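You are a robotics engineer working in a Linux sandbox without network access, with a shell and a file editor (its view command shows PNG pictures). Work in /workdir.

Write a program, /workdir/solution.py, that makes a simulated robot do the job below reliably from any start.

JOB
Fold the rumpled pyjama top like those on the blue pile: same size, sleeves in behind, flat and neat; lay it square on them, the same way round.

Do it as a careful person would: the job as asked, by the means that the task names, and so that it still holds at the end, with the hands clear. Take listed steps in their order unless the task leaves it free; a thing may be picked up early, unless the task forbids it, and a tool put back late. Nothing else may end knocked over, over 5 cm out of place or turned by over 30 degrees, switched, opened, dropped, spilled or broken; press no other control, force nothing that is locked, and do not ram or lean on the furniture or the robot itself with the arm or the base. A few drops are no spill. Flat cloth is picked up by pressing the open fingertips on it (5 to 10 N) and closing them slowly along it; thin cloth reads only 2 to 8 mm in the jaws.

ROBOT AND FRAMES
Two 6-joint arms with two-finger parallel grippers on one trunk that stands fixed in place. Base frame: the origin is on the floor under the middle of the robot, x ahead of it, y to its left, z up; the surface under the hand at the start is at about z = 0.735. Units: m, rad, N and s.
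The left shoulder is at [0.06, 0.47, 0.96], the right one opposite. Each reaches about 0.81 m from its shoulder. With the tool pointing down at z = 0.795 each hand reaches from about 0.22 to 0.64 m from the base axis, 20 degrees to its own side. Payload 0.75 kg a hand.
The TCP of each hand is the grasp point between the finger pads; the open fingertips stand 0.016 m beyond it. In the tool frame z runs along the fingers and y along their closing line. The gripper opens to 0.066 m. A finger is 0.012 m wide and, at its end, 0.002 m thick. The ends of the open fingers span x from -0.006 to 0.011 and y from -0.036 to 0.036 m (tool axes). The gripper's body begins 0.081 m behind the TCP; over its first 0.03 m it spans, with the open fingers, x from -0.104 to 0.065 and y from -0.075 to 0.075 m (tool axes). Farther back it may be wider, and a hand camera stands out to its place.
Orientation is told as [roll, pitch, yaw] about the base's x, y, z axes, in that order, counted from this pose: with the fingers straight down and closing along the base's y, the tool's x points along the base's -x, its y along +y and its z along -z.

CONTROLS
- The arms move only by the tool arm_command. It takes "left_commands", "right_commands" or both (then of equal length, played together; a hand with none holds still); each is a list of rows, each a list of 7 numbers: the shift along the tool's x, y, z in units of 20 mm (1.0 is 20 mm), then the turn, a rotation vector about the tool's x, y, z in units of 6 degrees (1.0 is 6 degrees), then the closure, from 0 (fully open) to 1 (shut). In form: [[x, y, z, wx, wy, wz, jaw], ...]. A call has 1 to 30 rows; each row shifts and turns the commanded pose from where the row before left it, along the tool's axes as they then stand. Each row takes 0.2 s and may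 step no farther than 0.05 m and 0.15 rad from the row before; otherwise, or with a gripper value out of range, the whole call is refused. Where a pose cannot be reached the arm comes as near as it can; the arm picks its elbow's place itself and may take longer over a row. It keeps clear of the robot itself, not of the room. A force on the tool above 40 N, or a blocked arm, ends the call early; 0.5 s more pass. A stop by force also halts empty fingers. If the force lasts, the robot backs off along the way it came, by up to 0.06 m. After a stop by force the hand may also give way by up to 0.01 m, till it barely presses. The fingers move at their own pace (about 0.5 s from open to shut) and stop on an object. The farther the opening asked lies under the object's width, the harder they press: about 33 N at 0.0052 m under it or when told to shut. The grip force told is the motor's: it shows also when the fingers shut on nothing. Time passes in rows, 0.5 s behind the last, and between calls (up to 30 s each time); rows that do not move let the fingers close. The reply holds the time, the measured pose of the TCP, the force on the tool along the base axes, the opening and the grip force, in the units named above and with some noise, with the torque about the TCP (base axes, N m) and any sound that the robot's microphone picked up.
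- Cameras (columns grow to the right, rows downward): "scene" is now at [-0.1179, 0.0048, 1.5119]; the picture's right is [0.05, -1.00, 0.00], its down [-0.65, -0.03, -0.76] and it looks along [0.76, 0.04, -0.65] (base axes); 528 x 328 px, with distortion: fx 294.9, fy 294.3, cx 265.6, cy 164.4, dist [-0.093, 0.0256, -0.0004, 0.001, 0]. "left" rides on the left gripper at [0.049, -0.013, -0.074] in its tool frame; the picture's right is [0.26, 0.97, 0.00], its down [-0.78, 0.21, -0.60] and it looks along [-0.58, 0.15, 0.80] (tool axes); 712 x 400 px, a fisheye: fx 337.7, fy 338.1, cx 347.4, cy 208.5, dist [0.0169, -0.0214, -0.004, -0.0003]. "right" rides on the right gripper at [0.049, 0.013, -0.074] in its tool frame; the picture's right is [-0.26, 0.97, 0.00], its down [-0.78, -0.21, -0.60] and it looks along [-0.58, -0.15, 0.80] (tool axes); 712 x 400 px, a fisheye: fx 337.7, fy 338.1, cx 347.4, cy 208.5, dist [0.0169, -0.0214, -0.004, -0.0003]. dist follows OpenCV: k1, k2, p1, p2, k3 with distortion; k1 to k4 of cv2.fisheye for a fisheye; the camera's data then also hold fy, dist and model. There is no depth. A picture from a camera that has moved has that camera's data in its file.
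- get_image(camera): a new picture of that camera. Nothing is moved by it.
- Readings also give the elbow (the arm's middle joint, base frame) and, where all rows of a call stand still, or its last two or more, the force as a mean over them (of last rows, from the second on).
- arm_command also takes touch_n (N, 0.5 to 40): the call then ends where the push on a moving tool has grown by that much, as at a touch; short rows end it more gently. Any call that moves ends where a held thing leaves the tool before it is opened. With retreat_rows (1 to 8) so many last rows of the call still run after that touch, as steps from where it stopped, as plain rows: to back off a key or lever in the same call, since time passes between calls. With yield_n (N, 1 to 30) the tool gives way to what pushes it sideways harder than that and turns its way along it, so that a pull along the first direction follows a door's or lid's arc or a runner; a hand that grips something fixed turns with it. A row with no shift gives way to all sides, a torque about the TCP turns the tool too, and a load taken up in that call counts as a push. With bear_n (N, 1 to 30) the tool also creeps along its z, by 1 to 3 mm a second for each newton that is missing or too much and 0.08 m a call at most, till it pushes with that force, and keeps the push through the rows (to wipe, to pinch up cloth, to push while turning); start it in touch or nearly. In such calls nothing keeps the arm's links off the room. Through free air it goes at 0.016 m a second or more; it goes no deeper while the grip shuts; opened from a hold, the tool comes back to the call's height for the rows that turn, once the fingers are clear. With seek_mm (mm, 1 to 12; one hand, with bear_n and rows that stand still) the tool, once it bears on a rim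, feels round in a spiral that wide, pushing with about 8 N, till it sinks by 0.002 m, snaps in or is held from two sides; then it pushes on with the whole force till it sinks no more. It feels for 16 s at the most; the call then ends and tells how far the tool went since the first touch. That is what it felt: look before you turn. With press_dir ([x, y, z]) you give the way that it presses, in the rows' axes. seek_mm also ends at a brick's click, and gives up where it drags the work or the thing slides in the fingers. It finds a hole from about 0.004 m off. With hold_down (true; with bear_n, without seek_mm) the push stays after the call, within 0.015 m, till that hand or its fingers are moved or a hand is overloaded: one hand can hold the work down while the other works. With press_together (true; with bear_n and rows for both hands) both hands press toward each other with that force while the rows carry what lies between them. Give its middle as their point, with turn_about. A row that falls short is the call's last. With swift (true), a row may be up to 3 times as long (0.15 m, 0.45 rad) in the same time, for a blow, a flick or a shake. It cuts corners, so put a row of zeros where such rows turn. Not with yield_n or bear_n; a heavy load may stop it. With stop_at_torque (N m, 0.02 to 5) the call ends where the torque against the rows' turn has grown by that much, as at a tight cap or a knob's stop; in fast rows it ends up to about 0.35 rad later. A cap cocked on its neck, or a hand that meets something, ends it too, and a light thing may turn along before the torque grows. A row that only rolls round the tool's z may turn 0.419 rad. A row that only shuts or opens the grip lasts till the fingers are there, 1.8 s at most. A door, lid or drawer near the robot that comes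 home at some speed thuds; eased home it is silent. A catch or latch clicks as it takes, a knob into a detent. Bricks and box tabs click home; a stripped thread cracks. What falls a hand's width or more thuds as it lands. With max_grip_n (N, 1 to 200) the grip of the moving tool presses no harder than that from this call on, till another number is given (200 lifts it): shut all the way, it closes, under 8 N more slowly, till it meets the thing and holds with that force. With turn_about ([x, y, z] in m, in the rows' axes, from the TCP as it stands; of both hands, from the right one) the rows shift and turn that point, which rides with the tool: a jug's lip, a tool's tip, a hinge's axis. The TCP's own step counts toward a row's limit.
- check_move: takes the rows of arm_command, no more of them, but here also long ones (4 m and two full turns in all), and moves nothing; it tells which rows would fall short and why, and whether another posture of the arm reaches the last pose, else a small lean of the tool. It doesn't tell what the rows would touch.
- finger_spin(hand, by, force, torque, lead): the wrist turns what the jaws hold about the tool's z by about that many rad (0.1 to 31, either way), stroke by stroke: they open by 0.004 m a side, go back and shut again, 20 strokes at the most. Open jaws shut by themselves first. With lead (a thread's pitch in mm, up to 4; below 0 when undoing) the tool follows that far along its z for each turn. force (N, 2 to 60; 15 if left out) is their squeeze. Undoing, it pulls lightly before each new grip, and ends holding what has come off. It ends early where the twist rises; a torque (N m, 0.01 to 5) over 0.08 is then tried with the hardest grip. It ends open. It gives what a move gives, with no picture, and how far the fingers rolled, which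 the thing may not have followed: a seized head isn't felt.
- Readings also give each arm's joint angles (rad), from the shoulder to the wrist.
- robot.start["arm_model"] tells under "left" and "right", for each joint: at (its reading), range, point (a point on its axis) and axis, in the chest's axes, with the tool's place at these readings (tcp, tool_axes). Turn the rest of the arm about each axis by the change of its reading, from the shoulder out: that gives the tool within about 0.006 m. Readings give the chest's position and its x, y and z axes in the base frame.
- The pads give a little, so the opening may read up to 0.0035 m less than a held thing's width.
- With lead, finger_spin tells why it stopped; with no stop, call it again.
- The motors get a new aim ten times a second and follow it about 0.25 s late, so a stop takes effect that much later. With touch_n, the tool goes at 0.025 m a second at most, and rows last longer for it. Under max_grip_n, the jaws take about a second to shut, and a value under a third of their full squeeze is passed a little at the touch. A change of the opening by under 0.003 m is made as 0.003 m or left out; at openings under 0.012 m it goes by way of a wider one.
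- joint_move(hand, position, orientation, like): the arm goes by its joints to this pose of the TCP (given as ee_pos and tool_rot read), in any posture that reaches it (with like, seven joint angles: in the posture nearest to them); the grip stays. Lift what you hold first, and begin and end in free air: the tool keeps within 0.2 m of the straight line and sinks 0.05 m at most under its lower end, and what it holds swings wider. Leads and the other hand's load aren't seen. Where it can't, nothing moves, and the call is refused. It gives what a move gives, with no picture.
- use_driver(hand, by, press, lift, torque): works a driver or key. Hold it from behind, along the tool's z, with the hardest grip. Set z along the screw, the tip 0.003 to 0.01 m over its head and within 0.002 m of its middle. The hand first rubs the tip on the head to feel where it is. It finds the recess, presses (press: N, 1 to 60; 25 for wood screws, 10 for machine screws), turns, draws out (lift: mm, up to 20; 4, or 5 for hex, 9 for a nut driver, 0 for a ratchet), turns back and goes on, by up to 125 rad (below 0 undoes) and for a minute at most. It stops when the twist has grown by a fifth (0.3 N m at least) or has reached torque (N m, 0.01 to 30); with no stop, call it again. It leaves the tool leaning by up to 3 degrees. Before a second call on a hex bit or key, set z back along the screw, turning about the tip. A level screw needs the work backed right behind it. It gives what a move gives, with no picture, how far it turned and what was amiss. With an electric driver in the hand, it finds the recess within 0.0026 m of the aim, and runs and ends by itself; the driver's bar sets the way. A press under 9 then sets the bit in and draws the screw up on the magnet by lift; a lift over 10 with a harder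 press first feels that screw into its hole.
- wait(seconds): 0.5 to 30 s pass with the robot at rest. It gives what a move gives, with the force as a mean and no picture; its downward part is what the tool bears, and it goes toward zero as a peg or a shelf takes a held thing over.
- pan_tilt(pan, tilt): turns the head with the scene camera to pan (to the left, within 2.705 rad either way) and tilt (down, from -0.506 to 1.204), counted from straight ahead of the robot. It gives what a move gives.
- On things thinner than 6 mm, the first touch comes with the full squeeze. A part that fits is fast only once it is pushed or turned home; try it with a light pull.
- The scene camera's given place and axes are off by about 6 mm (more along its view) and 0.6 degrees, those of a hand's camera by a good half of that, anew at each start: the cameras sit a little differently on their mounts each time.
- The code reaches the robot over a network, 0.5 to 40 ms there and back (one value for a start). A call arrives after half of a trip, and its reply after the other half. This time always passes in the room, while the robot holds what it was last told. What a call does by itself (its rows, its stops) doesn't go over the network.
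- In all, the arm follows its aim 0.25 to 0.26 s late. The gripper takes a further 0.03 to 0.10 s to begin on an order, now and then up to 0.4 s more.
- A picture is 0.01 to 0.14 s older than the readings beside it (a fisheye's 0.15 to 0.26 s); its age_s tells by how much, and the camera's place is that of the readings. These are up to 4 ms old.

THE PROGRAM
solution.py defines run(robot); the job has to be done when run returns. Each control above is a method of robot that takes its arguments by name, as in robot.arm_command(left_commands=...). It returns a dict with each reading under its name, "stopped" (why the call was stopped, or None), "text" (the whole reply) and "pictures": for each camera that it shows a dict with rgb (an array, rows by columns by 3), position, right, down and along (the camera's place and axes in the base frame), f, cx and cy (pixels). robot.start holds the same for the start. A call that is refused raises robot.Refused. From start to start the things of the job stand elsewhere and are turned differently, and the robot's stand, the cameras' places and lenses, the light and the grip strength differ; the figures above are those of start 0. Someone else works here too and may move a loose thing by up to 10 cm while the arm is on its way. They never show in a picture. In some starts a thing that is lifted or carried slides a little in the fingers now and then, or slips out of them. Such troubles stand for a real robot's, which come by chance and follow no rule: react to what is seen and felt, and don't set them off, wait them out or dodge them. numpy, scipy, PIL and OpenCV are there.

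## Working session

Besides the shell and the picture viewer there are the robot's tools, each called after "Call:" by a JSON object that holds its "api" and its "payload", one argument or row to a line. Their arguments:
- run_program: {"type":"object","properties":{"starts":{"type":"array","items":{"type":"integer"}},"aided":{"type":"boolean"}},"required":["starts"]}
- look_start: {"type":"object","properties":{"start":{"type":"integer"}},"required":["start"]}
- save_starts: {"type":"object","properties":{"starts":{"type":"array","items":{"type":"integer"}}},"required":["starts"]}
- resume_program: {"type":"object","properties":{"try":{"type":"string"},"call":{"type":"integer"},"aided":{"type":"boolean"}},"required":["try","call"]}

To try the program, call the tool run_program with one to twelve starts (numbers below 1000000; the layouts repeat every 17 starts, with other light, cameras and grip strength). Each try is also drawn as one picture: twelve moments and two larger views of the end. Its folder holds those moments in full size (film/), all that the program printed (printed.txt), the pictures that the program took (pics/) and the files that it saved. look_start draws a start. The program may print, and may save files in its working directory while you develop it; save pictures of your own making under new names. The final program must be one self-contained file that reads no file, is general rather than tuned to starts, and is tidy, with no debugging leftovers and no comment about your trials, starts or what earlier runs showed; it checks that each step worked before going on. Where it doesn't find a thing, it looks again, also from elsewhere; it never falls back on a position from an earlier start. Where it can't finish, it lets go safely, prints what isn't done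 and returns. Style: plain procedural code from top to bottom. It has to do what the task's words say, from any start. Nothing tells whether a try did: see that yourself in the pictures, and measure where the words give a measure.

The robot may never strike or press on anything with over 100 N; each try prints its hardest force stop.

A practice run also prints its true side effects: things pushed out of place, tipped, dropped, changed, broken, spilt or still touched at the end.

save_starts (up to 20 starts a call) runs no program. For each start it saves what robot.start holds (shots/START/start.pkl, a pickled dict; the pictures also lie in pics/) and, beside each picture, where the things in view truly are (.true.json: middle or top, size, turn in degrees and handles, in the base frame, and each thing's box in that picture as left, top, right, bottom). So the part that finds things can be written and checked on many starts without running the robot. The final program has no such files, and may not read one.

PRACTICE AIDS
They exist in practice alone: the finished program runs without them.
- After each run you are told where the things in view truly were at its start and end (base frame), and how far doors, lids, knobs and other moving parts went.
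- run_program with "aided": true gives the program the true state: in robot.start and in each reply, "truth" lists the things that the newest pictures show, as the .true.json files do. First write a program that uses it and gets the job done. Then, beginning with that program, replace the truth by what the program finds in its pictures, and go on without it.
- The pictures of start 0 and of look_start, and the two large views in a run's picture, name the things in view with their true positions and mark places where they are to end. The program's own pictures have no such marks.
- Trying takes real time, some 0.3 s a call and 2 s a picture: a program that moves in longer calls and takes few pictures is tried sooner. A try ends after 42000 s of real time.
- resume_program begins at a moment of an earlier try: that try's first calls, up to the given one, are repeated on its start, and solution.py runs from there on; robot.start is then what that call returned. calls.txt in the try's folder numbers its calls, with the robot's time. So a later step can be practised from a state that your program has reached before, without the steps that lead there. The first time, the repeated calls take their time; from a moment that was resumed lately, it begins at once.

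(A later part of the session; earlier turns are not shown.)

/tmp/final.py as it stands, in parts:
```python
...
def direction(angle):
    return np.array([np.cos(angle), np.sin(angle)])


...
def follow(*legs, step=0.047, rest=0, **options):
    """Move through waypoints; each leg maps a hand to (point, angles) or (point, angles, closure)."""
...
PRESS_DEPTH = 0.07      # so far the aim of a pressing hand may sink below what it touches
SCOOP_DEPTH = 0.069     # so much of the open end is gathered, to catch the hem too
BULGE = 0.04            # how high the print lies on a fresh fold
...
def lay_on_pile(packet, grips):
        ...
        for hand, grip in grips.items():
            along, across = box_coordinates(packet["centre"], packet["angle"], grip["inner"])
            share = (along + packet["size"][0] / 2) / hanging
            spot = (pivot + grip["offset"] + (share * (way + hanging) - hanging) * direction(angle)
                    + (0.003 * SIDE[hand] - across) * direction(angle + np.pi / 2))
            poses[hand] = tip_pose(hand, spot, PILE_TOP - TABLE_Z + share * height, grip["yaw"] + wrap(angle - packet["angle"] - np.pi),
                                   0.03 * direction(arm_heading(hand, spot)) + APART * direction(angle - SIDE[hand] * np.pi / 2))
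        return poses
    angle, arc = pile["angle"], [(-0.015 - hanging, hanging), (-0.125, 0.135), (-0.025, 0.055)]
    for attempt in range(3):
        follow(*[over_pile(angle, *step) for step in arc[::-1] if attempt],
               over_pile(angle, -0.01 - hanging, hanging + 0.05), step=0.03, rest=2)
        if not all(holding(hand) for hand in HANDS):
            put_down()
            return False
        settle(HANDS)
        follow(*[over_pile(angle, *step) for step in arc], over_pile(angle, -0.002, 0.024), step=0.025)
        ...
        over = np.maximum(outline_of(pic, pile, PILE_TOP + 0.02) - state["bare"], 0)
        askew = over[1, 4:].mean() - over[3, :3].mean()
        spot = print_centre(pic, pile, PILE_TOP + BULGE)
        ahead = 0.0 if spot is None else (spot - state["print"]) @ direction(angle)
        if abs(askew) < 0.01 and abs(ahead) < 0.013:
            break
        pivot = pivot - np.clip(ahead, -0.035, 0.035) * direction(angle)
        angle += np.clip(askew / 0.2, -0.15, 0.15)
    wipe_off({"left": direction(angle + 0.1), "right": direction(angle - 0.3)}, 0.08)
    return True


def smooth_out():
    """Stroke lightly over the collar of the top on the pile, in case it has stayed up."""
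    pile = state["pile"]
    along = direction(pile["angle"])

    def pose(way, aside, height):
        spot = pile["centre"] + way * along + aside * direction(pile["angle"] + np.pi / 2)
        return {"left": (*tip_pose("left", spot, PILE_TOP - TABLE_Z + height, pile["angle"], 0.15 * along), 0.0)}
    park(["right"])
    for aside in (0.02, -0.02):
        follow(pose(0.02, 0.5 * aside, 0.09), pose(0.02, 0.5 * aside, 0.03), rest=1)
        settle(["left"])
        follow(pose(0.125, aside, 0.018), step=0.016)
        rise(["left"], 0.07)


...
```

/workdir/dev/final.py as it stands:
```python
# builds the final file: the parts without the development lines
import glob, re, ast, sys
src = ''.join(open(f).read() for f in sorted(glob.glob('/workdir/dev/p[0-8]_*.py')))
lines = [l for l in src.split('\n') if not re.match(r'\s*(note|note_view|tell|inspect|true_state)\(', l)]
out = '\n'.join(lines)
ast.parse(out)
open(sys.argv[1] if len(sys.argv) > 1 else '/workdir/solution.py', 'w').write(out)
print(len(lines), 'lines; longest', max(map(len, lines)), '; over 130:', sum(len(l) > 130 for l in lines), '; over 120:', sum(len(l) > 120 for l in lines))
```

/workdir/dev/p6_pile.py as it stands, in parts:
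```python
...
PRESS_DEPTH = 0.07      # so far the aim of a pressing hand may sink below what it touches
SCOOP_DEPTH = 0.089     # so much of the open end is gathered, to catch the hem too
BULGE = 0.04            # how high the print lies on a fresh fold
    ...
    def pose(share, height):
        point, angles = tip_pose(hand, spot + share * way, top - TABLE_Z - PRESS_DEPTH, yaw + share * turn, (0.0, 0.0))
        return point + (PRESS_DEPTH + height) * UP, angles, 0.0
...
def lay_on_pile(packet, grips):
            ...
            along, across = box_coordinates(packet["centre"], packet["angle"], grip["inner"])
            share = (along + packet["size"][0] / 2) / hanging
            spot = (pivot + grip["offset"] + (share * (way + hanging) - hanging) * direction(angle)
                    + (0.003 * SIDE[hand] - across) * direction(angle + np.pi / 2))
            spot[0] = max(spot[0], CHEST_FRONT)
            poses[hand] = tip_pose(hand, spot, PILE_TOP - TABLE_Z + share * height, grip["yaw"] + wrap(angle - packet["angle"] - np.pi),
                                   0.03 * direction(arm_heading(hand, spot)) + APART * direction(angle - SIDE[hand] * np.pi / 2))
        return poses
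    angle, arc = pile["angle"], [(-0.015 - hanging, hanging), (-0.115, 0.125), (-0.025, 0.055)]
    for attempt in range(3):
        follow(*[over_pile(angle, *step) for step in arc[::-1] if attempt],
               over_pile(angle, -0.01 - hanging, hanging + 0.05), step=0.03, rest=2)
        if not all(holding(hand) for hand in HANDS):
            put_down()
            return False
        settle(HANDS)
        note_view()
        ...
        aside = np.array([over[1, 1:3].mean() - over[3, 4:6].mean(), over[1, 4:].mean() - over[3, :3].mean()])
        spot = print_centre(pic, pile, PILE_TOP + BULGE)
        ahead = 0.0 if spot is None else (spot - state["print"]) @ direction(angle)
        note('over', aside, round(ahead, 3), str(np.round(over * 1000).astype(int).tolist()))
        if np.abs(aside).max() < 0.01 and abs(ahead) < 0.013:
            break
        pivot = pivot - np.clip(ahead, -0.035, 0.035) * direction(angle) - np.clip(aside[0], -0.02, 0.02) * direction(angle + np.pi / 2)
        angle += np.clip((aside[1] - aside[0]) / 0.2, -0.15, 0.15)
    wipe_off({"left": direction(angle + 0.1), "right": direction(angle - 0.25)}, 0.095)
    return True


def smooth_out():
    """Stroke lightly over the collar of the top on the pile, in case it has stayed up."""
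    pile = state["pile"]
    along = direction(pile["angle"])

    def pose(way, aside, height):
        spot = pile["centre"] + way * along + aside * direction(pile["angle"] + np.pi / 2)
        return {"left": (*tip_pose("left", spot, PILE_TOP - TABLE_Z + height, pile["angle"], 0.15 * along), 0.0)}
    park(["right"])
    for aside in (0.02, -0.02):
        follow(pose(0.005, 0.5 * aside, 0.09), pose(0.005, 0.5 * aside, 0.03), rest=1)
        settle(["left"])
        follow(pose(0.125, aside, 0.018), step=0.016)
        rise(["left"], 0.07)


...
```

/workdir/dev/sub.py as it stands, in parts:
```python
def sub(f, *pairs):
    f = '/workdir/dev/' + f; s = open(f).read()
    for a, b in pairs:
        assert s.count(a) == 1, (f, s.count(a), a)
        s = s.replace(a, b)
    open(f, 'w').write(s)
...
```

```bash
cd /workdir/dev; mkdir -p old/v19; cp p[0-8]_*.py old/v19/; cp old/v18/p5_fold.py old/v18/p8_begin.py .; cat > /tmp/e.py <<'EOF'
from sub import *
sub('p6_pile.py', ('SCOOP_DEPTH = 0.089', 'SCOOP_DEPTH = 0.069'), ('(-0.115, 0.125)', '(-0.125, 0.135)'),
    ('direction(angle - 0.25)}, 0.095)', 'direction(angle - 0.3)}, 0.08)'),
    ('follow(pose(0.005, 0.5 * aside, 0.09), pose(0.005, 0.5 * aside, 0.03), rest=1)', 'follow(pose(0.02, 0.5 * aside, 0.09), pose(0.02, 0.5 * aside, 0.03), rest=1)'))
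EOF
PYTHONPATH=. python3 /tmp/e.py; diff old/v18/p6_pile.py p6_pile.py; python3 final.py; cat res.py; cat p5_fold.py
```

```text
147a148
>             spot[0] = max(spot[0], CHEST_FRONT)
164c165
<         askew = over[1, 4:].mean() - over[3, :3].mean()
---
>         aside = np.array([over[1, 1:3].mean() - over[3, 4:6].mean(), over[1, 4:].mean() - over[3, :3].mean()])
167,168c168,169
<         note('over', round(askew, 3), round(ahead, 3), str(np.round(over * 1000).astype(int).tolist()))
<         if abs(askew) < 0.01 and abs(ahead) < 0.013:
---
>         note('over', aside, round(ahead, 3), str(np.round(over * 1000).astype(int).tolist()))
>         if np.abs(aside).max() < 0.01 and abs(ahead) < 0.013:
170,171c171,172
<         pivot = pivot - np.clip(ahead, -0.035, 0.035) * direction(angle)
<         angle += np.clip(askew / 0.2, -0.15, 0.15)
---
>         pivot = pivot - np.clip(ahead, -0.035, 0.035) * direction(angle) - np.clip(aside[0], -0.02, 0.02) * direction(angle + np.pi / 2)
>         angle += np.clip((aside[1] - aside[0]) / 0.2, -0.15, 0.15)
1530 lines; longest 156 ; over 130: 15 ; over 120: 41
# collects all laid results: bare picture, final scene + hand pictures, pile, truth
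from tst import *
def results(runs):
  for r in runs:
    for run in sorted(glob.glob(f'/workdir/runs/{int(r):03d}_start*')):
        if not os.path.exists(run+'/state.pkl'): continue
        st=pickle.load(open(run + '/state.pkl', 'rb')); last=None; pend=None; w={}
        for l in open(run+'/log.txt'):
            for h,v in re.findall(r' ([lr])\[[^\]]*\] e\[[^\]]*\] F\[[^\]]*\] w(-?[\d.]+)',l): w[h]=float(v)
            m=re.search(r"pic \['(\w+)'\](.*)",l)
            if m and 'scene' in m.group(1): last=m.group(1)
            if m and pend and 'left' in m.group(1):
                nums=[float(x) for x in re.findall(r'-?\d+\.?\d*',m.group(2).split('pile')[0])]
                state.update(st); state['pile']=pile; state['stacked']=True
                ld=lambda n: remounted(load(f'{run}/pics/{n}.png'),st['mount'])
                yield dict(name=run[14:].replace('_start',':'),bare=ld(ppic),scene=ld(pend),hand=load(f'{run}/pics/{m.group(1)}.png'),pile=pile,T=np.array(nums[:15]).reshape(5,3),jaws=jaws); pend=None
            m=re.search(r" fine .*'centre': array\(\[(.*?)\]\), 'angle': (?:np.float64\()?([-\d.e]+)",l)
            if m: pile=dict(centre=np.array([float(x) for x in m.group(1).split(',')]),angle=float(m.group(2))); ppic=last
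            if re.search(r'\d over ',l): jaws=dict(w)
            if re.search(r'\d square ',l): pend=last
def face(pic,pile,z,img=None,half=(0.14,0.125),cell=0.001):
    a,b=np.meshgrid(np.arange(half[0],-half[0],-cell),np.arange(half[1],-half[1],-cell),indexing='ij')
    P=pile['centre']+a[...,None]*direction(pile['angle'])+b[...,None]*direction(pile['angle']+np.pi/2)
    return sample(pic,pic['rgb'] if img is None else img,np.dstack([P,np.full(a.shape,z)])),a,b
if __name__=='__main__':
    ims=[]
    for R in results(sys.argv[1:]):
        row=[]
        for k in ('scene','hand'):
            im,a,b=face(R[k],R['pile'],PILE_TOP+0.02); im=np.clip(im*140/np.median(im[100:180,80:170].mean(-1)),0,255).astype(np.uint8); row.append(im)
        im=np.hstack(row).copy(); cv2.putText(im,f"{R['name']} {R['jaws']['l']} {R['jaws']['r']}",(3,12),0,0.45,(200,0,0)); ims.append(im)
    sheet(ims,4)


# ---------------------------------------------------------------- folding

HEM_SHORT = 0.041       # of the nape, where the hem is first laid
HEM_INSET, SHOULDER_INSET = 0.026, 0.042
RIDGE = 0.009           # a fold comes to lie so much farther in than it was pinched
SIDE_INSET = 0.022
STRIP_WIDTH = {"left": 0.178, "right": 0.183}     # at the hem, which is to lie hidden, and at the sleeves
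HELD_WIDTH = 0.168      # the same while the hands still draw the fold tight
OPENING = 0.05


def inside_corner(mask, start, end, aside, from_end, from_side):
    """The spot that lies so far within the cloth's outline toward the headings `end` and `aside`."""
    spot = start + (way_out(mask, start, aside) - from_side) * direction(aside)
    return spot + (way_out(mask, spot, end) - from_end) * direction(end)


def seam_grip(mask):
    """The right hand's grip where the fold line meets the far shoulder's seam, if the left hand has the hem below it."""
    fit = fit_top(mask, (), COLLAR_RIGHT + 0.47, 0.8)
    tell(fit)
    across, along = in_top(fit, place("left")[:2])
    if min(fit["shows"][name, FAR] for name in ("neck", "shoulder", "sleeve")) < 0.6 or across < 0.05 or along > -0.27:
        return None
    spot, out = on_top(fit, (FOLD_LINE + 0.013, -0.058)), fit["angle"] + 0.25
    return plan_edge_grip("right", spot + (way_out(mask, spot, out) - 0.033) * direction(out), out, 0.043, 0.7)


def tip_grip(hand, mask, way):
    tip, inner = tip_of(mask, direction(way))
    return plan_edge_grip(hand, tip + 0.033 * unit(inner - tip), heading(tip - inner), 0.043, 1.5)


def hang_between(front, middle, gap):
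    """Lift the top and stretch it crosswise; a function for the hands' poses from there on, or None if one has lost it."""
    turn = heading(place("left") - place("right"))
    yaws = {hand: heading(tool_axes(hand, *state["aim"][hand])[:, 1]) - turn for hand in HANDS}

    def hold(way, height, pitch):
        x = min(front + way, 0.735)
        return {hand: tip_pose(hand, (x, middle + SIDE[hand] * gap / 2), height, yaws[hand], (pitch, 0.0)) for hand in HANDS}
    follow({hand: (at(place(hand), max(place(hand)[2], TABLE_Z + 0.115)), angles_of(hand)) for hand in HANDS},
           hold(0.27, 0.47, 1.0), rest=2)
    state["drawn_out"] = all(holding(hand) for hand in HANDS)
    if state["drawn_out"]:
        return hold
    put_down()
    return None


def sweep(hanging):
    """Way out, height and pitch of a shallow approach, in which the lowest tip of what hangs comes to trail."""
    return [(0.47, hanging + 0.015, 1.1), (0.335, hanging - 0.07, 0.9)]


def lay_out(gap):
    """Draw the top onto the table and let go with one hand; that hand, or None."""
    hold = hang_between(state["edge"] + 0.008, state["lane"][0] + 0.01 + DIAGONAL / 2, gap)
    if hold is None:
        return None
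    upper, lower = hanging_widths()
    by_both_sleeves = lower > 0.9 * upper and upper < gap - 0.085
    hand = "left" if by_both_sleeves else "right"
    follow(*[hold(*step) for step in sweep(0.35) + [(0.07, 0.08, 0.3), (0.0, 0.058, 0.0), (0.035, 0.05, 0.0)]])
    let_go([hand])
    park([hand])
    return hand


def draw_over(gap, hanging, margin):
    """Draw the top onto the table by the held fold line: it lies turned over, with that side folded onto it."""
    hem = max(min(state["lane"][1] - 0.036, 0.125), state["lane"][0] + margin + gap)
    hold = hang_between(max(state["edge"] - 0.028, CHEST_FRONT), hem - gap / 2, gap)
    if hold is None:
        return False
    note_view()
    follow(*[hold(*step) for step in sweep(hanging) + [(0.095, 0.05, 0.42), (0.045, 0.018, 0.3)]])
    let_go()
    return True


def turn_over(view, fit):
    """Take both ends of the far fold line and turn the top over; False if the pinch failed."""
    across, end = fit["angle"] + np.pi / 2, fit["angle"] + np.pi
    spots = {"left": inside_corner(view["mask"], on_top(fit, (0.05, 0.05 - LENGTH)), end, across, HEM_INSET, BODY - FOLD_LINE - RIDGE / 2),
             "right": on_top(fit, (0.6 * collar_middle(view["mask"], fit) + FOLD_LINE + RIDGE, -SHOULDER_INSET))}
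    grips = {hand: plan_grip(hand, spot, across, OPENING, 1.5) for hand, spot in spots.items()}
    if not pinch(grips, view):
        return False
    draw_over(np.clip(np.linalg.norm(grips["left"]["spot"] - grips["right"]["spot"]) + 0.016, 0.36, 0.41), 0.315, 0.018)
    return True


def pick_far_tip():
    """Take the farthest corner of a top that was drawn onto the table; the hand that has it, or None."""
    view = survey()
    for hand in ("right", "left") if view else ():
        grip = tip_grip(hand, view["mask"], 0.0)
        if grip and pinch({hand: grip}, view):
            rise([hand], 0.15)
            return hand
        park()
    return None


def regrip(hand):
    """While the other hand keeps its hold on the laid-out top, the left takes the hem or the right a shoulder."""
    for _ in range(2):
        park([hand])
        view = view_of(table_picture())
        grip = view and (tip_grip(hand, view["mask"], 0.6) if hand == "left" else seam_grip(view["mask"]))
        if grip and pinch({hand: grip}, view):
            return True
    let_go([OTHER[hand]])
    return False


def spread():
    """Shake the top out, lay it down and change the holds; True if it was then drawn out with its collar to the right."""
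    by_tip = state["drawn_out"] and pick_far_tip()
    holder = by_tip or pick_heap()
    state["drawn_out"] = False
    gap = holder and shake_out(holder, by_tip)
    hand = gap and lay_out(gap)
    if hand == "left":
        hand = regrip(hand) and lay_out(min(hands_apart() + 0.025, DIAGONAL - 0.015))
    return hand == "right" and regrip(hand) and draw_over(0.378, 0.355, 0.035)


def widths_along(mask, fit, ways):
    """How wide the top lies, so far below its nape."""
    spots = on_top(fit, [(0.0, -way) for way in ways])
    return np.array([sum(way_out(mask, spot, fit["angle"] + side * np.pi / 2) for side in (NEAR, FAR)) for spot in spots])


def fold_side(view, fit):
    """Fold the open side over the back, by its sleeve and its corner of the hem."""
    mask, out = view["mask"], fit["angle"] + np.pi / 2
    outward = direction(out)
    hem = inside_corner(mask, on_top(fit, (0.1, 0.03 - LENGTH)), fit["angle"] + np.pi, out, 0.02, 0.038)
    sleeve = on_top(fit, (0.18, -0.116))
    sleeve += (way_out(mask, sleeve, out) - 0.032) * outward
    grips = {"left": plan_edge_grip("left", hem, out, OPENING, 0.6), "right": plan_edge_grip("right", sleeve, out - 0.25, OPENING, 0.6)}
    radius = {hand: way_out(mask, spot, out + np.pi) - STRIP_WIDTH[hand] for hand, spot in zip(HANDS, (hem, sleeve))}
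    note('radius', radius)
    if not pinch(grips, view):
        return False

    def over(share, rise, height, lean):
        return {hand: tip_pose(hand, grip["spot"] - share * (2 * radius[hand] + 0.02) * outward, rise * (radius[hand] + 0.025) + height,
                               grip["yaw"] - 2 * lean * wrap(heading(grip["out"]) - out), (1 - lean) * grip["lean"] + 0.5 * lean * outward)
                for hand, grip in grips.items()}
    follow(over(0.05, 0.45, 0.035, 0.0), over(0.45, 0.7, 0.03, 0.4), over(0.8, 0.3, 0.025, 0.9), over(1.0, 0.0, 0.02, 1.0), step=0.025)
    settle(HANDS)
    strip = cloth_map(second_look(view), TABLE_Z + 0.012)[0] & (np.abs(in_top(fit, MAP_XY)[..., 0]) < 0.16)
    excess = np.median(widths_along(strip, fit, (0.19, 0.23, 0.27))) - HELD_WIDTH
    note('excess', excess)
    if excess > 0.003:
        radius = {"left": radius["left"] + min(excess, 0.025) / 2, "right": radius["right"] + min(excess, 0.025)}
        follow(over(1.0, 0.0, 0.028, 1.0), over(1.0, 0.0, 0.02, 1.0), step=0.02)
    note_view(HANDS)
    let_go(back=0.05)
    state["drawn_out"] = False
    return True


def fold_hem_over(view, fit):
    """Lift the hem by its corners, which draws the collar within reach, and lay it on the shoulders."""
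    mask, along, end = view["mask"], direction(fit["angle"]), fit["angle"] + np.pi
    middle, grips, depths = on_top(fit, (0.0, 0.04 - LENGTH)), {}, {}
    for hand, slant, from_end, from_side in (("left", 0.0, 0.038, SIDE_INSET), ("right", 0.78, 0.029, 0.036)):
        for depth in from_end + np.arange(0, 0.03, 0.004):
            inner = inside_corner(mask, middle, end, end - SIDE[hand] * np.pi / 2, depth, from_side)
            inner[0] = max(inner[0], state["edge"] + 0.038)
            grips[hand], depths[hand] = plan_edge_grip(hand, inner, end + slant, OPENING, 0.5, dip=0.1), depth
            if grips[hand]:
                break
    if not pinch(grips, view):
        return False

    def hold(spots, way, height, share):
        poses = {}
        for hand, grip in grips.items():
            spot, slant = spots[hand] + way * along, wrap(heading(grip["out"]) - end)
            apart = 0.22 * direction(COLLAR_RIGHT - 0.2) if hand == "left" else (0.65 - 0.3 * share) * direction(arm_heading(hand, spot))
            poses[hand] = tip_pose(hand, spot, height, grip["yaw"] - share * (slant + min(slant, 0.8)), (1 - share) * grip["lean"] + share * apart)
        return poses
    starts = {hand: grip["inner"] + grip["offset"] for hand, grip in grips.items()}
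    follow(hold(starts, -0.02, 0.1, 0.2), hold(starts, -0.06, 0.215, 0.4), hold(starts, 0.07, 0.14, 0.6), step=0.035, rest=1)
    drawn = find_again(second_look(view), view, fit["nape"] - 0.02 * along, -0.145 * along, 70)
    if drawn is None:
        drawn = -0.145 * along
    hem_middle = in_top(fit, middle + (way_out(mask, middle, end - np.pi / 2) - way_out(mask, middle, end + np.pi / 2)) / 2 * direction(end - np.pi / 2))[0]
    offset = np.mean([grip["offset"] for grip in grips.values()], axis=0)
    goals = {hand: on_top(fit, (in_top(fit, grip["inner"])[0] - hem_middle + 0.006 * SIDE[hand], -HEM_SHORT - depths[hand])) + drawn + offset
             for hand, grip in grips.items()}
    note('drawn', drawn, goals)
    take_bearings(HANDS)
    follow(hold(goals, -0.03, 0.09, 0.9), hold(goals, 0.003, 0.05, 1.0), hold(goals, 0.003, 0.027, 1.0), step=0.03)
    settle(HANDS)
    nape = fit["nape"] + drawn
    packet = cloth_map(second_look(view), TABLE_Z + 0.012)[0] & (np.linalg.norm(MAP_XY - nape, axis=-1) < 0.26)
    lack = 2 * way_out(packet, nape, end) - way_out(mask, fit["nape"], end) - 0.018
    note('lack', lack)
    if lack > 0.004:
        follow(*[hold(goals, 0.003 + min(lack, 0.04), height, 1.0) for height in (0.036, 0.027)], step=0.02)
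    note_view(HANDS)
    wipe_off({"left": along, "right": direction(fit["angle"] - 0.5)}, 0.066)
    return True
```

```bash
cd /workdir/dev; cat p2_table.py; cat p4_pinch.py
```

```text
# ---------------------------------------------------------------- the table and the pile

PILE_SIZE = np.array([0.229, 0.189])    # along and across a folded top
SEEN_SIZE = np.array([0.212, 0.177])    # the same between the edges that the camera makes out
NECKLINE = 0.012                        # from the tips of the collar to the mean of that edge
OUTLINE_STEPS = np.outer([0.06, 0.075, 0.06, 0.075], np.linspace(-1, 1, 7))
PILE_TOP = TABLE_Z + 0.042
THICKNESS = 0.013                       # of the freshly folded top


def pile_top():
    return PILE_TOP + THICKNESS * state["stacked"]


def table_picture(pan=0.1):
    turn_head(pan, 0.85)
    return picture("scene")


def cloth_map(pic, z):
    """Where the plane at height z looks blue, prints and creases included."""
    points = map_points(z)
    blue = sample(pic, blueness(pic), points)
    sure = ndimage.binary_opening(blue > 0.72, np.ones((3, 3))) & (MAP_XY[..., 0] > state.get("edge", 0.0) - 0.03)
    mask = ndimage.binary_dilation(sure, iterations=6, mask=blue > 0.52)
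    holes, count = ndimage.label(ndimage.binary_fill_holes(mask) & ~mask)
    small = np.bincount(holes.ravel()) < 0.007 / CELL ** 2
    return mask | (small[holes] & (holes > 0)), blue


def print_map(mask, blue):
    """The pale print within the cloth."""
    return ndimage.binary_erosion(mask, iterations=5) & (blue < 0.62)


def find_front_edge(pic):
    red, _, light = (sample(pic, layer, map_points(TABLE_Z))[:, 140:330] for layer in hues(pic))
    bare = (np.abs(red - state["cast"]["scene"][0]) < 0.2) & (light > 0.5 * np.median(light))
    return MAP_X[np.argmax(bare.mean(axis=1) > 0.5)]


def box_coordinates(centre, angle, points=MAP_XY):
    offset = points - centre
    return offset @ direction(angle), offset @ direction(angle + np.pi / 2)


def beyond_folded_top(along, across):
    return np.maximum(np.abs(along) - PILE_SIZE[0] / 2, np.abs(across) - PILE_SIZE[1] / 2)


def find_pile(pic, near=None):
    """Middle of the pile's top and the heading of its collar: a blue rectangle with the print on one half."""
    mask, blue = cloth_map(pic, pile_top())
    layers = [layer[::2, ::2].astype(np.float32) for layer in (mask, print_map(mask, blue))]
    grid = np.stack(np.meshgrid(*[np.arange(-45, 46) * 2 * CELL] * 2, indexing="ij"), axis=-1)
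    best = (-np.inf,)
    angles, allowed = np.radians(np.arange(0, 360, 5)), 1.0
    if near:
        angles = near["angle"] + np.radians(np.arange(-30, 31, 1.5))
        allowed = np.linalg.norm(MAP_XY[::2, ::2] - near["centre"], axis=-1) < 0.12
    for angle in angles:
        along, across = box_coordinates(0.0, angle, grid)
        outside = beyond_folded_top(along, across)
        rim, band = (outside < 0) & (outside > -0.025), (outside > 0.008) & (outside < 0.03)
        spot = np.abs(along + 0.05) + np.abs(across) < 0.05
        kernels = rim / rim.sum() - band / band.sum(), spot / spot.sum()
        score = allowed * sum(cv2.filter2D(layer, -1, kernel.astype(np.float32), borderType=cv2.BORDER_CONSTANT)
                              for layer, kernel in zip(layers, kernels))
        row, column = np.unravel_index(score.argmax(), score.shape)
        best = max(best, (score.max(), MAP_X[2 * row], MAP_Y[2 * column], wrap(angle)))
    return {"score": best[0], "centre": np.array(best[1:3]), "angle": best[3]}


def way_out(mask, inner, angle):
    """How far it is from a spot on the cloth to its outline, along a heading."""
    along, across = box_coordinates(inner, angle, MAP_XY[mask])
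    return np.median([np.max(along[np.abs(across - way) < 0.003], initial=-0.1) for way in np.linspace(-0.012, 0.012, 5)])


def outline_of(pic, box, top):
    """How far the pile and what lies on it reach from the box's middle lines: toward the collar, left, back and right."""
    mask = cloth_map(pic, top - 0.004)[0] & cloth_map(pic, TABLE_Z + 0.012)[0]
    labels, _ = ndimage.label(ndimage.binary_opening(mask, np.ones((3, 3))))
    mask = mask & (labels == labels.flat[np.linalg.norm(MAP_XY - box["centre"], axis=-1).argmin()])
    return np.array([[way_out(mask, box["centre"] + step * direction(angle + np.pi / 2), angle) for step in steps]
                     for angle, steps in zip(box["angle"] + np.arange(4) * np.pi / 2, OUTLINE_STEPS)])


def fitted_to_outline(pic, pile):
    """The pile's place taken from its edges, where these are all in view."""
    for _ in range(2):
        reach = outline_of(pic, pile, pile_top())
        ahead, left, back, right = reach.mean(axis=1)
        size = np.array([ahead + back + NECKLINE, left + right])
        if (np.abs(size - SEEN_SIZE) > 0.03).any():
            break
        turn = np.mean([np.polyfit(steps, side, 1)[0] for steps, side in zip(OUTLINE_STEPS[1:], reach[1:])])
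        shift = (ahead + NECKLINE - back) * direction(pile["angle"]) + (left - right) * direction(pile["angle"] + np.pi / 2)
        pile = dict(pile, centre=pile["centre"] + shift / 2, angle=pile["angle"] - turn, size=size)
    return pile


def pile_shadow(pic, pile, z, margin):
    """The part of the plane at height z that the pile hides from the camera."""
    hidden = np.zeros(MAP_XY.shape[:2], bool)
    eye = pic["position"]
    for level in np.linspace(TABLE_Z, pile_top(), 4):
        seen = eye[:2] + (MAP_XY - eye[:2]) * (eye[2] - level) / (eye[2] - z)
        hidden |= beyond_folded_top(*box_coordinates(pile["centre"], pile["angle"], seen)) < margin
    return hidden


def find_right_limit(pic):
    """The left end of the small things that stand to the right: they differ sharply from their surroundings."""
    light = np.clip(sample(pic, hues(pic)[2], map_points(TABLE_Z)), 0, 255).astype(np.uint8)
    around = cv2.medianBlur(light, 21).astype(float)
    busy = ndimage.uniform_filter((np.abs(light - around) > 0.2 * around).astype(float), 7) > 0.3
    busy &= ~ndimage.binary_dilation(cloth_map(pic, TABLE_Z)[0], iterations=12)
    busy &= (np.abs(MAP_XY[..., 0] - state["edge"] - 0.22) < 0.2) & (MAP_XY[..., 1] < 0)
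    return max(MAP_XY[busy][:, 1], default=MAP_Y[0])


def locate_pile(pic):
    """Look for the pile near its last place, then anywhere; True if it was found."""
    for near in (state["pile"], None):
        pile = find_pile(pic, near)
        note('pile', pile)
        if pile["score"] > (0.6 if state["stacked"] else 0.8):
            state["pile"] = fitted_to_outline(pic, pile)
            note('fine', state["pile"])
            return True
    return False


def view_of(pic, thickness=0.004):
    """The outline of the loose top in a picture of the table, and its print; None if it doesn't show."""
    z = TABLE_Z + 0.001 + thickness / 2
    mask, blue = cloth_map(pic, TABLE_Z + thickness)
    mask &= cloth_map(pic, TABLE_Z + 0.002)[0]
    hidden = pile_shadow(pic, state["pile"], z, 0.012)
    mask = largest(ndimage.binary_opening(mask & ~hidden, np.ones((3, 3))))
    if mask.sum() * CELL ** 2 < 0.008:
        return None
    return {"pic": pic, "mask": mask, "print": print_map(mask, blue), "hidden": hidden, "z": z}


def second_look(view):
    """A new picture from where the view was taken, to be laid over it."""
    return dict(view["pic"], rgb=picture("scene")["rgb"])


def right_end(pile):
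    return pile["centre"][1] - PILE_SIZE / 2 @ np.abs(direction(np.pi / 2 - pile["angle"]))


def survey(thickness=0.004):
    """With the hands out of the way, find the pile, the free lane beside it and the loose top."""
    park()
    for pan in (0.1, 0.4, -0.2):
        pic = table_picture(pan)
        first = remounted(state.setdefault("first_picture", pic), state["mount"])
        state["edge"] = max(find_front_edge(first), CHEST_FRONT)
        view = (locate_pile(pic) or state["pile"]) and view_of(pic, thickness)
        if view:
            state["lane"] = (find_right_limit(first), right_end(state["pile"]))
            return view
    return None


# ---------------------------------------------------------------- pinching cloth off the table

WIGGLE = 0.0012         # a row that only shuts the grip would wait for the fingers
PRESS_DRIFT = 0.003     # the soft arm gives way outward when it presses
APART = 0.18            # the lean that makes room for two hands close together
TWO_LAYERS, BOTH_HALVES = 0.0022, 0.0054    # the least that these read in the jaws, pinched into a ridge


def tip_pose(hand, spot, height, yaw, lean):
    """The pose that puts the fingertips at this height over the spot, leaning more than asked if it has to."""
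    tips, lean = at(spot, TABLE_Z + height), np.array(lean, float)
    point = tips + FINGERTIP[2] * UP
    while (unit(lean) @ direction(arm_heading(hand, tips)) > 0.65 and np.linalg.norm(lean) < 0.8 + 2 * height
           and posture(hand, point, *leaning(hand, tips, yaw, lean)[:2])[0] < 0):
        lean += 0.02 * unit(lean)
    angles = within_reach(hand, point, leaning(hand, tips, yaw, lean))[1]
    return tips - tool_axes(hand, tips, angles) @ FINGERTIP, angles


def plan_grip(hand, spot, closing, opening, leeway, facing=None, dip=0.0):
    """The most upright grip that closes along a heading, the fingertip on that side lower by the angle `dip`; or None."""
    point, radial = at(spot, TABLE_Z + 0.035), arm_heading(hand, spot)
    facing, least = (radial, 0.0) if facing is None else (facing, APART)
    grips = []
    for miss in np.linspace(-leeway, leeway, 11):
        yaw, out = facing + wrap(2 * (closing + miss + np.pi / 2 - facing)) / 2, direction(closing + miss)
        for pitch in np.arange(least, 0.81, 0.02) if np.cos(yaw - radial) > 0 else -np.arange(least, 0.55, 0.02):
            lean = pitch * direction(yaw) - dip * out
            angles = leaning(hand, point, yaw, lean)
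            if posture(hand, point, *angles[:2])[0] > 0.008 and abs(angles[2]) < MOST_ROLL:
                grips.append({"spot": np.array(spot), "yaw": yaw, "lean": lean, "out": out, "dip": dip,
                              "opening": opening, "cost": pitch ** 2 + miss ** 2})
                break
    return min(grips, key=lambda grip: grip["cost"], default=None)


def plan_edge_grip(hand, inner, out, opening, leeway, facing=None, dip=0.0):
    """A grip with one fingertip on the inner spot and the other beyond the cloth's edge, toward the heading `out`."""
    grip = plan_grip(hand, inner + opening / 2 * direction(out), out, opening, leeway, facing, dip)
    return grip and dict(grip, spot=inner + opening / 2 * grip["out"], inner=inner)


def grip_pose(hand, grip, height, shift=0.0):
    return tip_pose(hand, grip["spot"] + shift, height, grip["yaw"], grip["lean"])


def find_again(pic, view, spot, expected=(0.0, 0.0), span=35):
    """How far from its place in the view a picture shows the cloth around a spot (within span mm of the expected)."""
    wide = np.stack(np.meshgrid(*[np.arange(-85 - span, 86 + span) * 0.001] * 2, indexing="ij"), axis=-1)
    near = wide[span:-span, span:-span]
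    points = np.dstack([spot + expected + near, np.full(near.shape[:2], view["z"])])
    blue = sample(pic, blueness(pic), points)
    usable = (sample(pic, lit_pixels(pic), points) > 0.9) & (points[..., 0] > state["edge"] + 0.01)
    usable &= lookup(ndimage.binary_dilation(view["hidden"], iterations=8), points[..., :2]) < 0.5
    seen = usable * ((blue > 0.6) * 1.0 - (blue < 0.25)) * np.exp(-(near ** 2).sum(axis=-1) / 0.08 ** 2)
    known = np.clip(lookup(depth_in(view["mask"]), spot + wide) / 0.004, -1, 1)
    shifts = wide[85:-85, 85:-85]
    score = cv2.matchTemplate(known.astype(np.float32), seen.astype(np.float32), cv2.TM_CCORR)
    score -= 300 * ((shifts / (0.001 * span)) ** 2).sum(axis=-1)
    best = np.unravel_index(score.argmax(), score.shape)
    return expected - shifts[best] if score[best] > 0.75 * np.abs(seen).sum() else None


def hover(grips, view):
    """Bring the hands over their spots and correct these with the hands' own cameras; False if the cloth has moved."""
    follow({hand: (*grip_pose(hand, grip, 0.13), closure(grip["opening"])) for hand, grip in grips.items()},
           {hand: grip_pose(hand, grip, 0.045) for hand, grip in grips.items()}, rest=1)
    offsets = {hand: find_again(picture(hand), view, grip["spot"]) for hand, grip in grips.items()}
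    if any(offset is None for offset in offsets.values()):
        return False
    steep = [hand for hand, grip in grips.items() if np.linalg.norm(grip["lean"]) < 0.38]      # a shallow view counts for less
    for hand, grip in grips.items():
        grip["offset"] = offsets[hand] if hand in steep else 0.3 * offsets[hand] + 0.6 * sum(offsets[other] for other in steep)
        add_sighting(view["pic"], at(grip["spot"], view["z"]), at(grip["spot"] + grip["offset"], view["z"]))
        grip["spot"] = grip["spot"] + grip["offset"]
    take_bearings(grips)
    return True


def closing_pose(hand, grip, z, share):
    """The pose with this share of the opening left. To scoop, the inner fingertip stays and the outer one runs along the table."""
    scoop, half = grip.get("scoop", 0.0), grip["opening"] / 2
    dip = grip["dip"] + scoop * (1 - share)
    shift = -PRESS_DRIFT * direction(arm_heading(hand, grip["spot"])) - (scoop > 0) * (1 - share) * half * grip["out"]
    height = z - TABLE_Z - half * (grip["dip"] - share * dip)
    return tip_pose(hand, grip["spot"] + shift, height, grip["yaw"], grip["lean"] - (dip - grip["dip"]) * grip["out"])


def scooping(grips):
    return any("scoop" in grip for grip in grips.values())


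def set_down(grips, z):
    """Set the open fingertips down on cloth at height z."""
    follow(*[{hand: (*closing_pose(hand, grip, z + height, 1.0), closure(grip["opening"])) for hand, grip in grips.items()}
             for height in (0.028, -0.001)], step=0.016)


def press_and_close(grips, z):
    """Press the fingertips on the cloth and close them slowly."""
    steps, force = (9, 5.0) if scooping(grips) else (6, 7.0)
    paths = {hand: [] for hand in grips}
    for row, share in enumerate([1.0] * 4 + [*np.linspace(1, 0.3 * 6 / steps, steps), 0.0]):
        for hand, grip in grips.items():
            point, angles = closing_pose(hand, grip, z - 0.001, share)
            paths[hand].append((point + WIGGLE * measured(hand)[1][:, 0] * (share < 1 and row % 2), angles, closure(share * grip["opening"])))
    down = unit(sum(-measured(hand)[1][2] for hand in grips))
    if not play(paths, bear_n=force, press_dir=[float(v) for v in down]):
        if state["reading"]["stopped"] and len(grips) > 1:
            follow({hand: (place(hand) + 0.01 * UP, angles_of(hand), closure(grip["opening"])) for hand, grip in grips.items()})
        else:
            set_jaws(grips, 1.0)


def pinch(grips, view, wanted=TWO_LAYERS, needed=0.0006):
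    """Pinch the cloth, again where less than wanted is caught; let go and rise if it is still less than needed."""
    if None not in grips.values() and hover(grips, view):
        set_down(grips, view["z"])
        for some in [{hand: grip} for hand, grip in grips.items()] if scooping(grips) else [grips]:
            press_and_close(some, view["z"])
        for hand, grip in grips.items():
            for _ in range(1 + scooping(grips)):
                if holding(hand, wanted):
                    break
                follow({hand: (place(hand) + 0.003 * UP, angles_of(hand), min(state["jaw"][hand], closure(0.015)))})
                if "inward" in grip:
                    grip.update(spot=grip["spot"] + grip["inward"], inner=grip["inner"] + grip["inward"])
                set_down({hand: grip}, view["z"])
                press_and_close({hand: grip}, view["z"])
        if all(holding(hand, needed) for hand in grips):
            for hand, grip in grips.items():
                grip["spot"] = (measured(hand)[0] + measured(hand)[1] @ FINGERTIP)[:2]
            return True
    let_go(grips)
    return False


def wipe_off(ways, length):
    """Open the leading finger away from the held ends and draw the other over them, which lays them out; then rise."""
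    def pose(hand, ahead, up, opening):
        point, angles = within_reach(hand, place(hand) + at(ahead * ways[hand], up), angles_of(hand))
        slope = abs(tool_axes(hand, point, angles)[2, 1])
        return point + slope * (opening - 0.02) / 2 * UP, angles, closure(opening)
    follow(*[{hand: pose(hand, *step) for hand in ways}
             for step in ((0.002, 0.0, 0.02), (0.004, 0.0, 0.022), (0.026, 0.002, 0.05), (length, 0.012, 0.05))], step=0.014)
    rise(ways, 0.08)
```

```bash
cd /workdir/dev; cat tst.py | head -60; python3 res.py 48 49; python3 - <<'EOF'
from PIL import Image
print(Image.open('/workdir/pics/a.png').size)
EOF
```

```text
import sys, json, glob, pickle, numpy as np, cv2
from PIL import Image
np.set_printoptions(precision=3, suppress=True, linewidth=200)
for _f in sorted(glob.glob('/workdir/dev/p[0-9]_*.py')): exec(compile(open(_f).read(), _f, 'exec'))
def load(f):
    pic = {k: (np.array(v) if isinstance(v, list) else v) for k, v in json.load(open(f[:-4] + '.json')).items()}
    pic['rgb'] = np.array(Image.open(f).convert('RGB'))
    pic['camera'] = f[:-4].split('_')[-1]; pic['given'] = dict(pic)
    return pic
def setup(start):
    st = pickle.load(open(f'/workdir/shots/{start}/start.pkl', 'rb'))
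    state.update(cast={}, mount=np.zeros(6), sightings=[])
    P = {}
    for c, p in st['pictures'].items():
        P[c] = dict(p, camera=c); learn_table_colour(P[c])
    return P
def sheet(ims, cols, name='a'):
    h, w = max(i.shape[0] for i in ims), max(i.shape[1] for i in ims)
    W = np.zeros((h * ((len(ims) + cols - 1) // cols), w * cols, 3), np.uint8)
    for k, i in enumerate(ims): W[h * (k // cols):h * (k // cols) + i.shape[0], w * (k % cols):w * (k % cols) + i.shape[1]] = i
    Image.fromarray(W).save(f'/workdir/pics/{name}.png'); print(W.shape)
def outline(img, m, col=(255, 0, 0)):
    img = np.ascontiguousarray(img).astype(np.uint8)
    cv2.drawContours(img, cv2.findContours(m.astype(np.uint8), cv2.RETR_LIST, cv2.CHAIN_APPROX_NONE)[0], -1, col, 1)
    return img
import re, os
def pics_of(run):
    """[(name, truth 5x3 or None)] from a run's log"""
    out = []
    for l in open(run + '/log.txt'):
        m = re.search(r"pic \['(\w+)'\](.*)", l)
        if m:
            nums = [float(x) for x in re.findall(r'-?\d+\.?\d*', m.group(2))]
            out.append((m.group(1), np.array(nums[:15]).reshape(5, 3) if len(nums) >= 15 else None))
    return out
def setup_run(run):
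    state.update(cast={}, mount=np.zeros(6), sightings=[])
    for c in ('scene', 'left', 'right'): learn_table_colour(load(f'{run}/pics/000_{c}.png'))
COL = [(255,0,0),(255,128,0),(0,255,0),(255,255,0),(255,0,255)]
def marked(pic, T, gain=1.0):
    im = np.clip(pic['rgb'] * gain, 0, 255).astype(np.uint8).copy()
    if T is not None:
        for k, q in enumerate(project(pic, T)): cv2.circle(im, tuple(int(v) for v in q), 2 if pic['camera'] == 'scene' else 5, COL[k], -1)
    return im
def top_view(pic, T=None, z=0.74, x=(0.2, 0.8), y=(-0.4, 0.3), cell=0.00125):
    g = np.stack(np.meshgrid(np.arange(x[1], x[0], -cell), np.arange(y[1], y[0], -cell), [z], indexing='ij'), -1)[:, :, 0]
    im = sample(pic, pic['rgb'], g); im = np.clip(im * min(2.2, 200 / np.percentile(im, 85)), 0, 255).astype(np.uint8)
    if T is not None:
        for k, q in enumerate(T): cv2.circle(im, (int((y[1] - q[1]) / cell), int((x[1] - q[0]) / cell)), 3, COL[k], -1)
    return im
def map_image(pic, z=0.738, points=None):
    im = sample(pic, pic['rgb'], map_points(z) if points is None else points)
    return np.clip(im * min(2.5, 200 / np.percentile(im, 88)), 0, 255).astype(np.uint8)
def cellxy(p): return np.round((np.asarray(p)[..., ::-1] - MAP_XY[0, 0, ::-1]) / CELL).astype(np.int32)
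def draw_fit(im, fit, folded=(), col=(255, 0, 0)):
    cv2.polylines(im, [cellxy(on_top(fit, [(s * a, b) for s in (1, -1) for (a, b), _ in half_shape(s, folded)[::s]]))], True, col, 1)
def upright(im, text=''):
    im = np.ascontiguousarray(im[::-1, ::-1][50:, 130:520])
    for k, t in enumerate(text.split('\n')): cv2.putText(im, t, (3, 13 + 14 * k), 0, 0.42, (0, 0, 0))
    return im
(1400, 2000, 3)
(2000, 1400)
```

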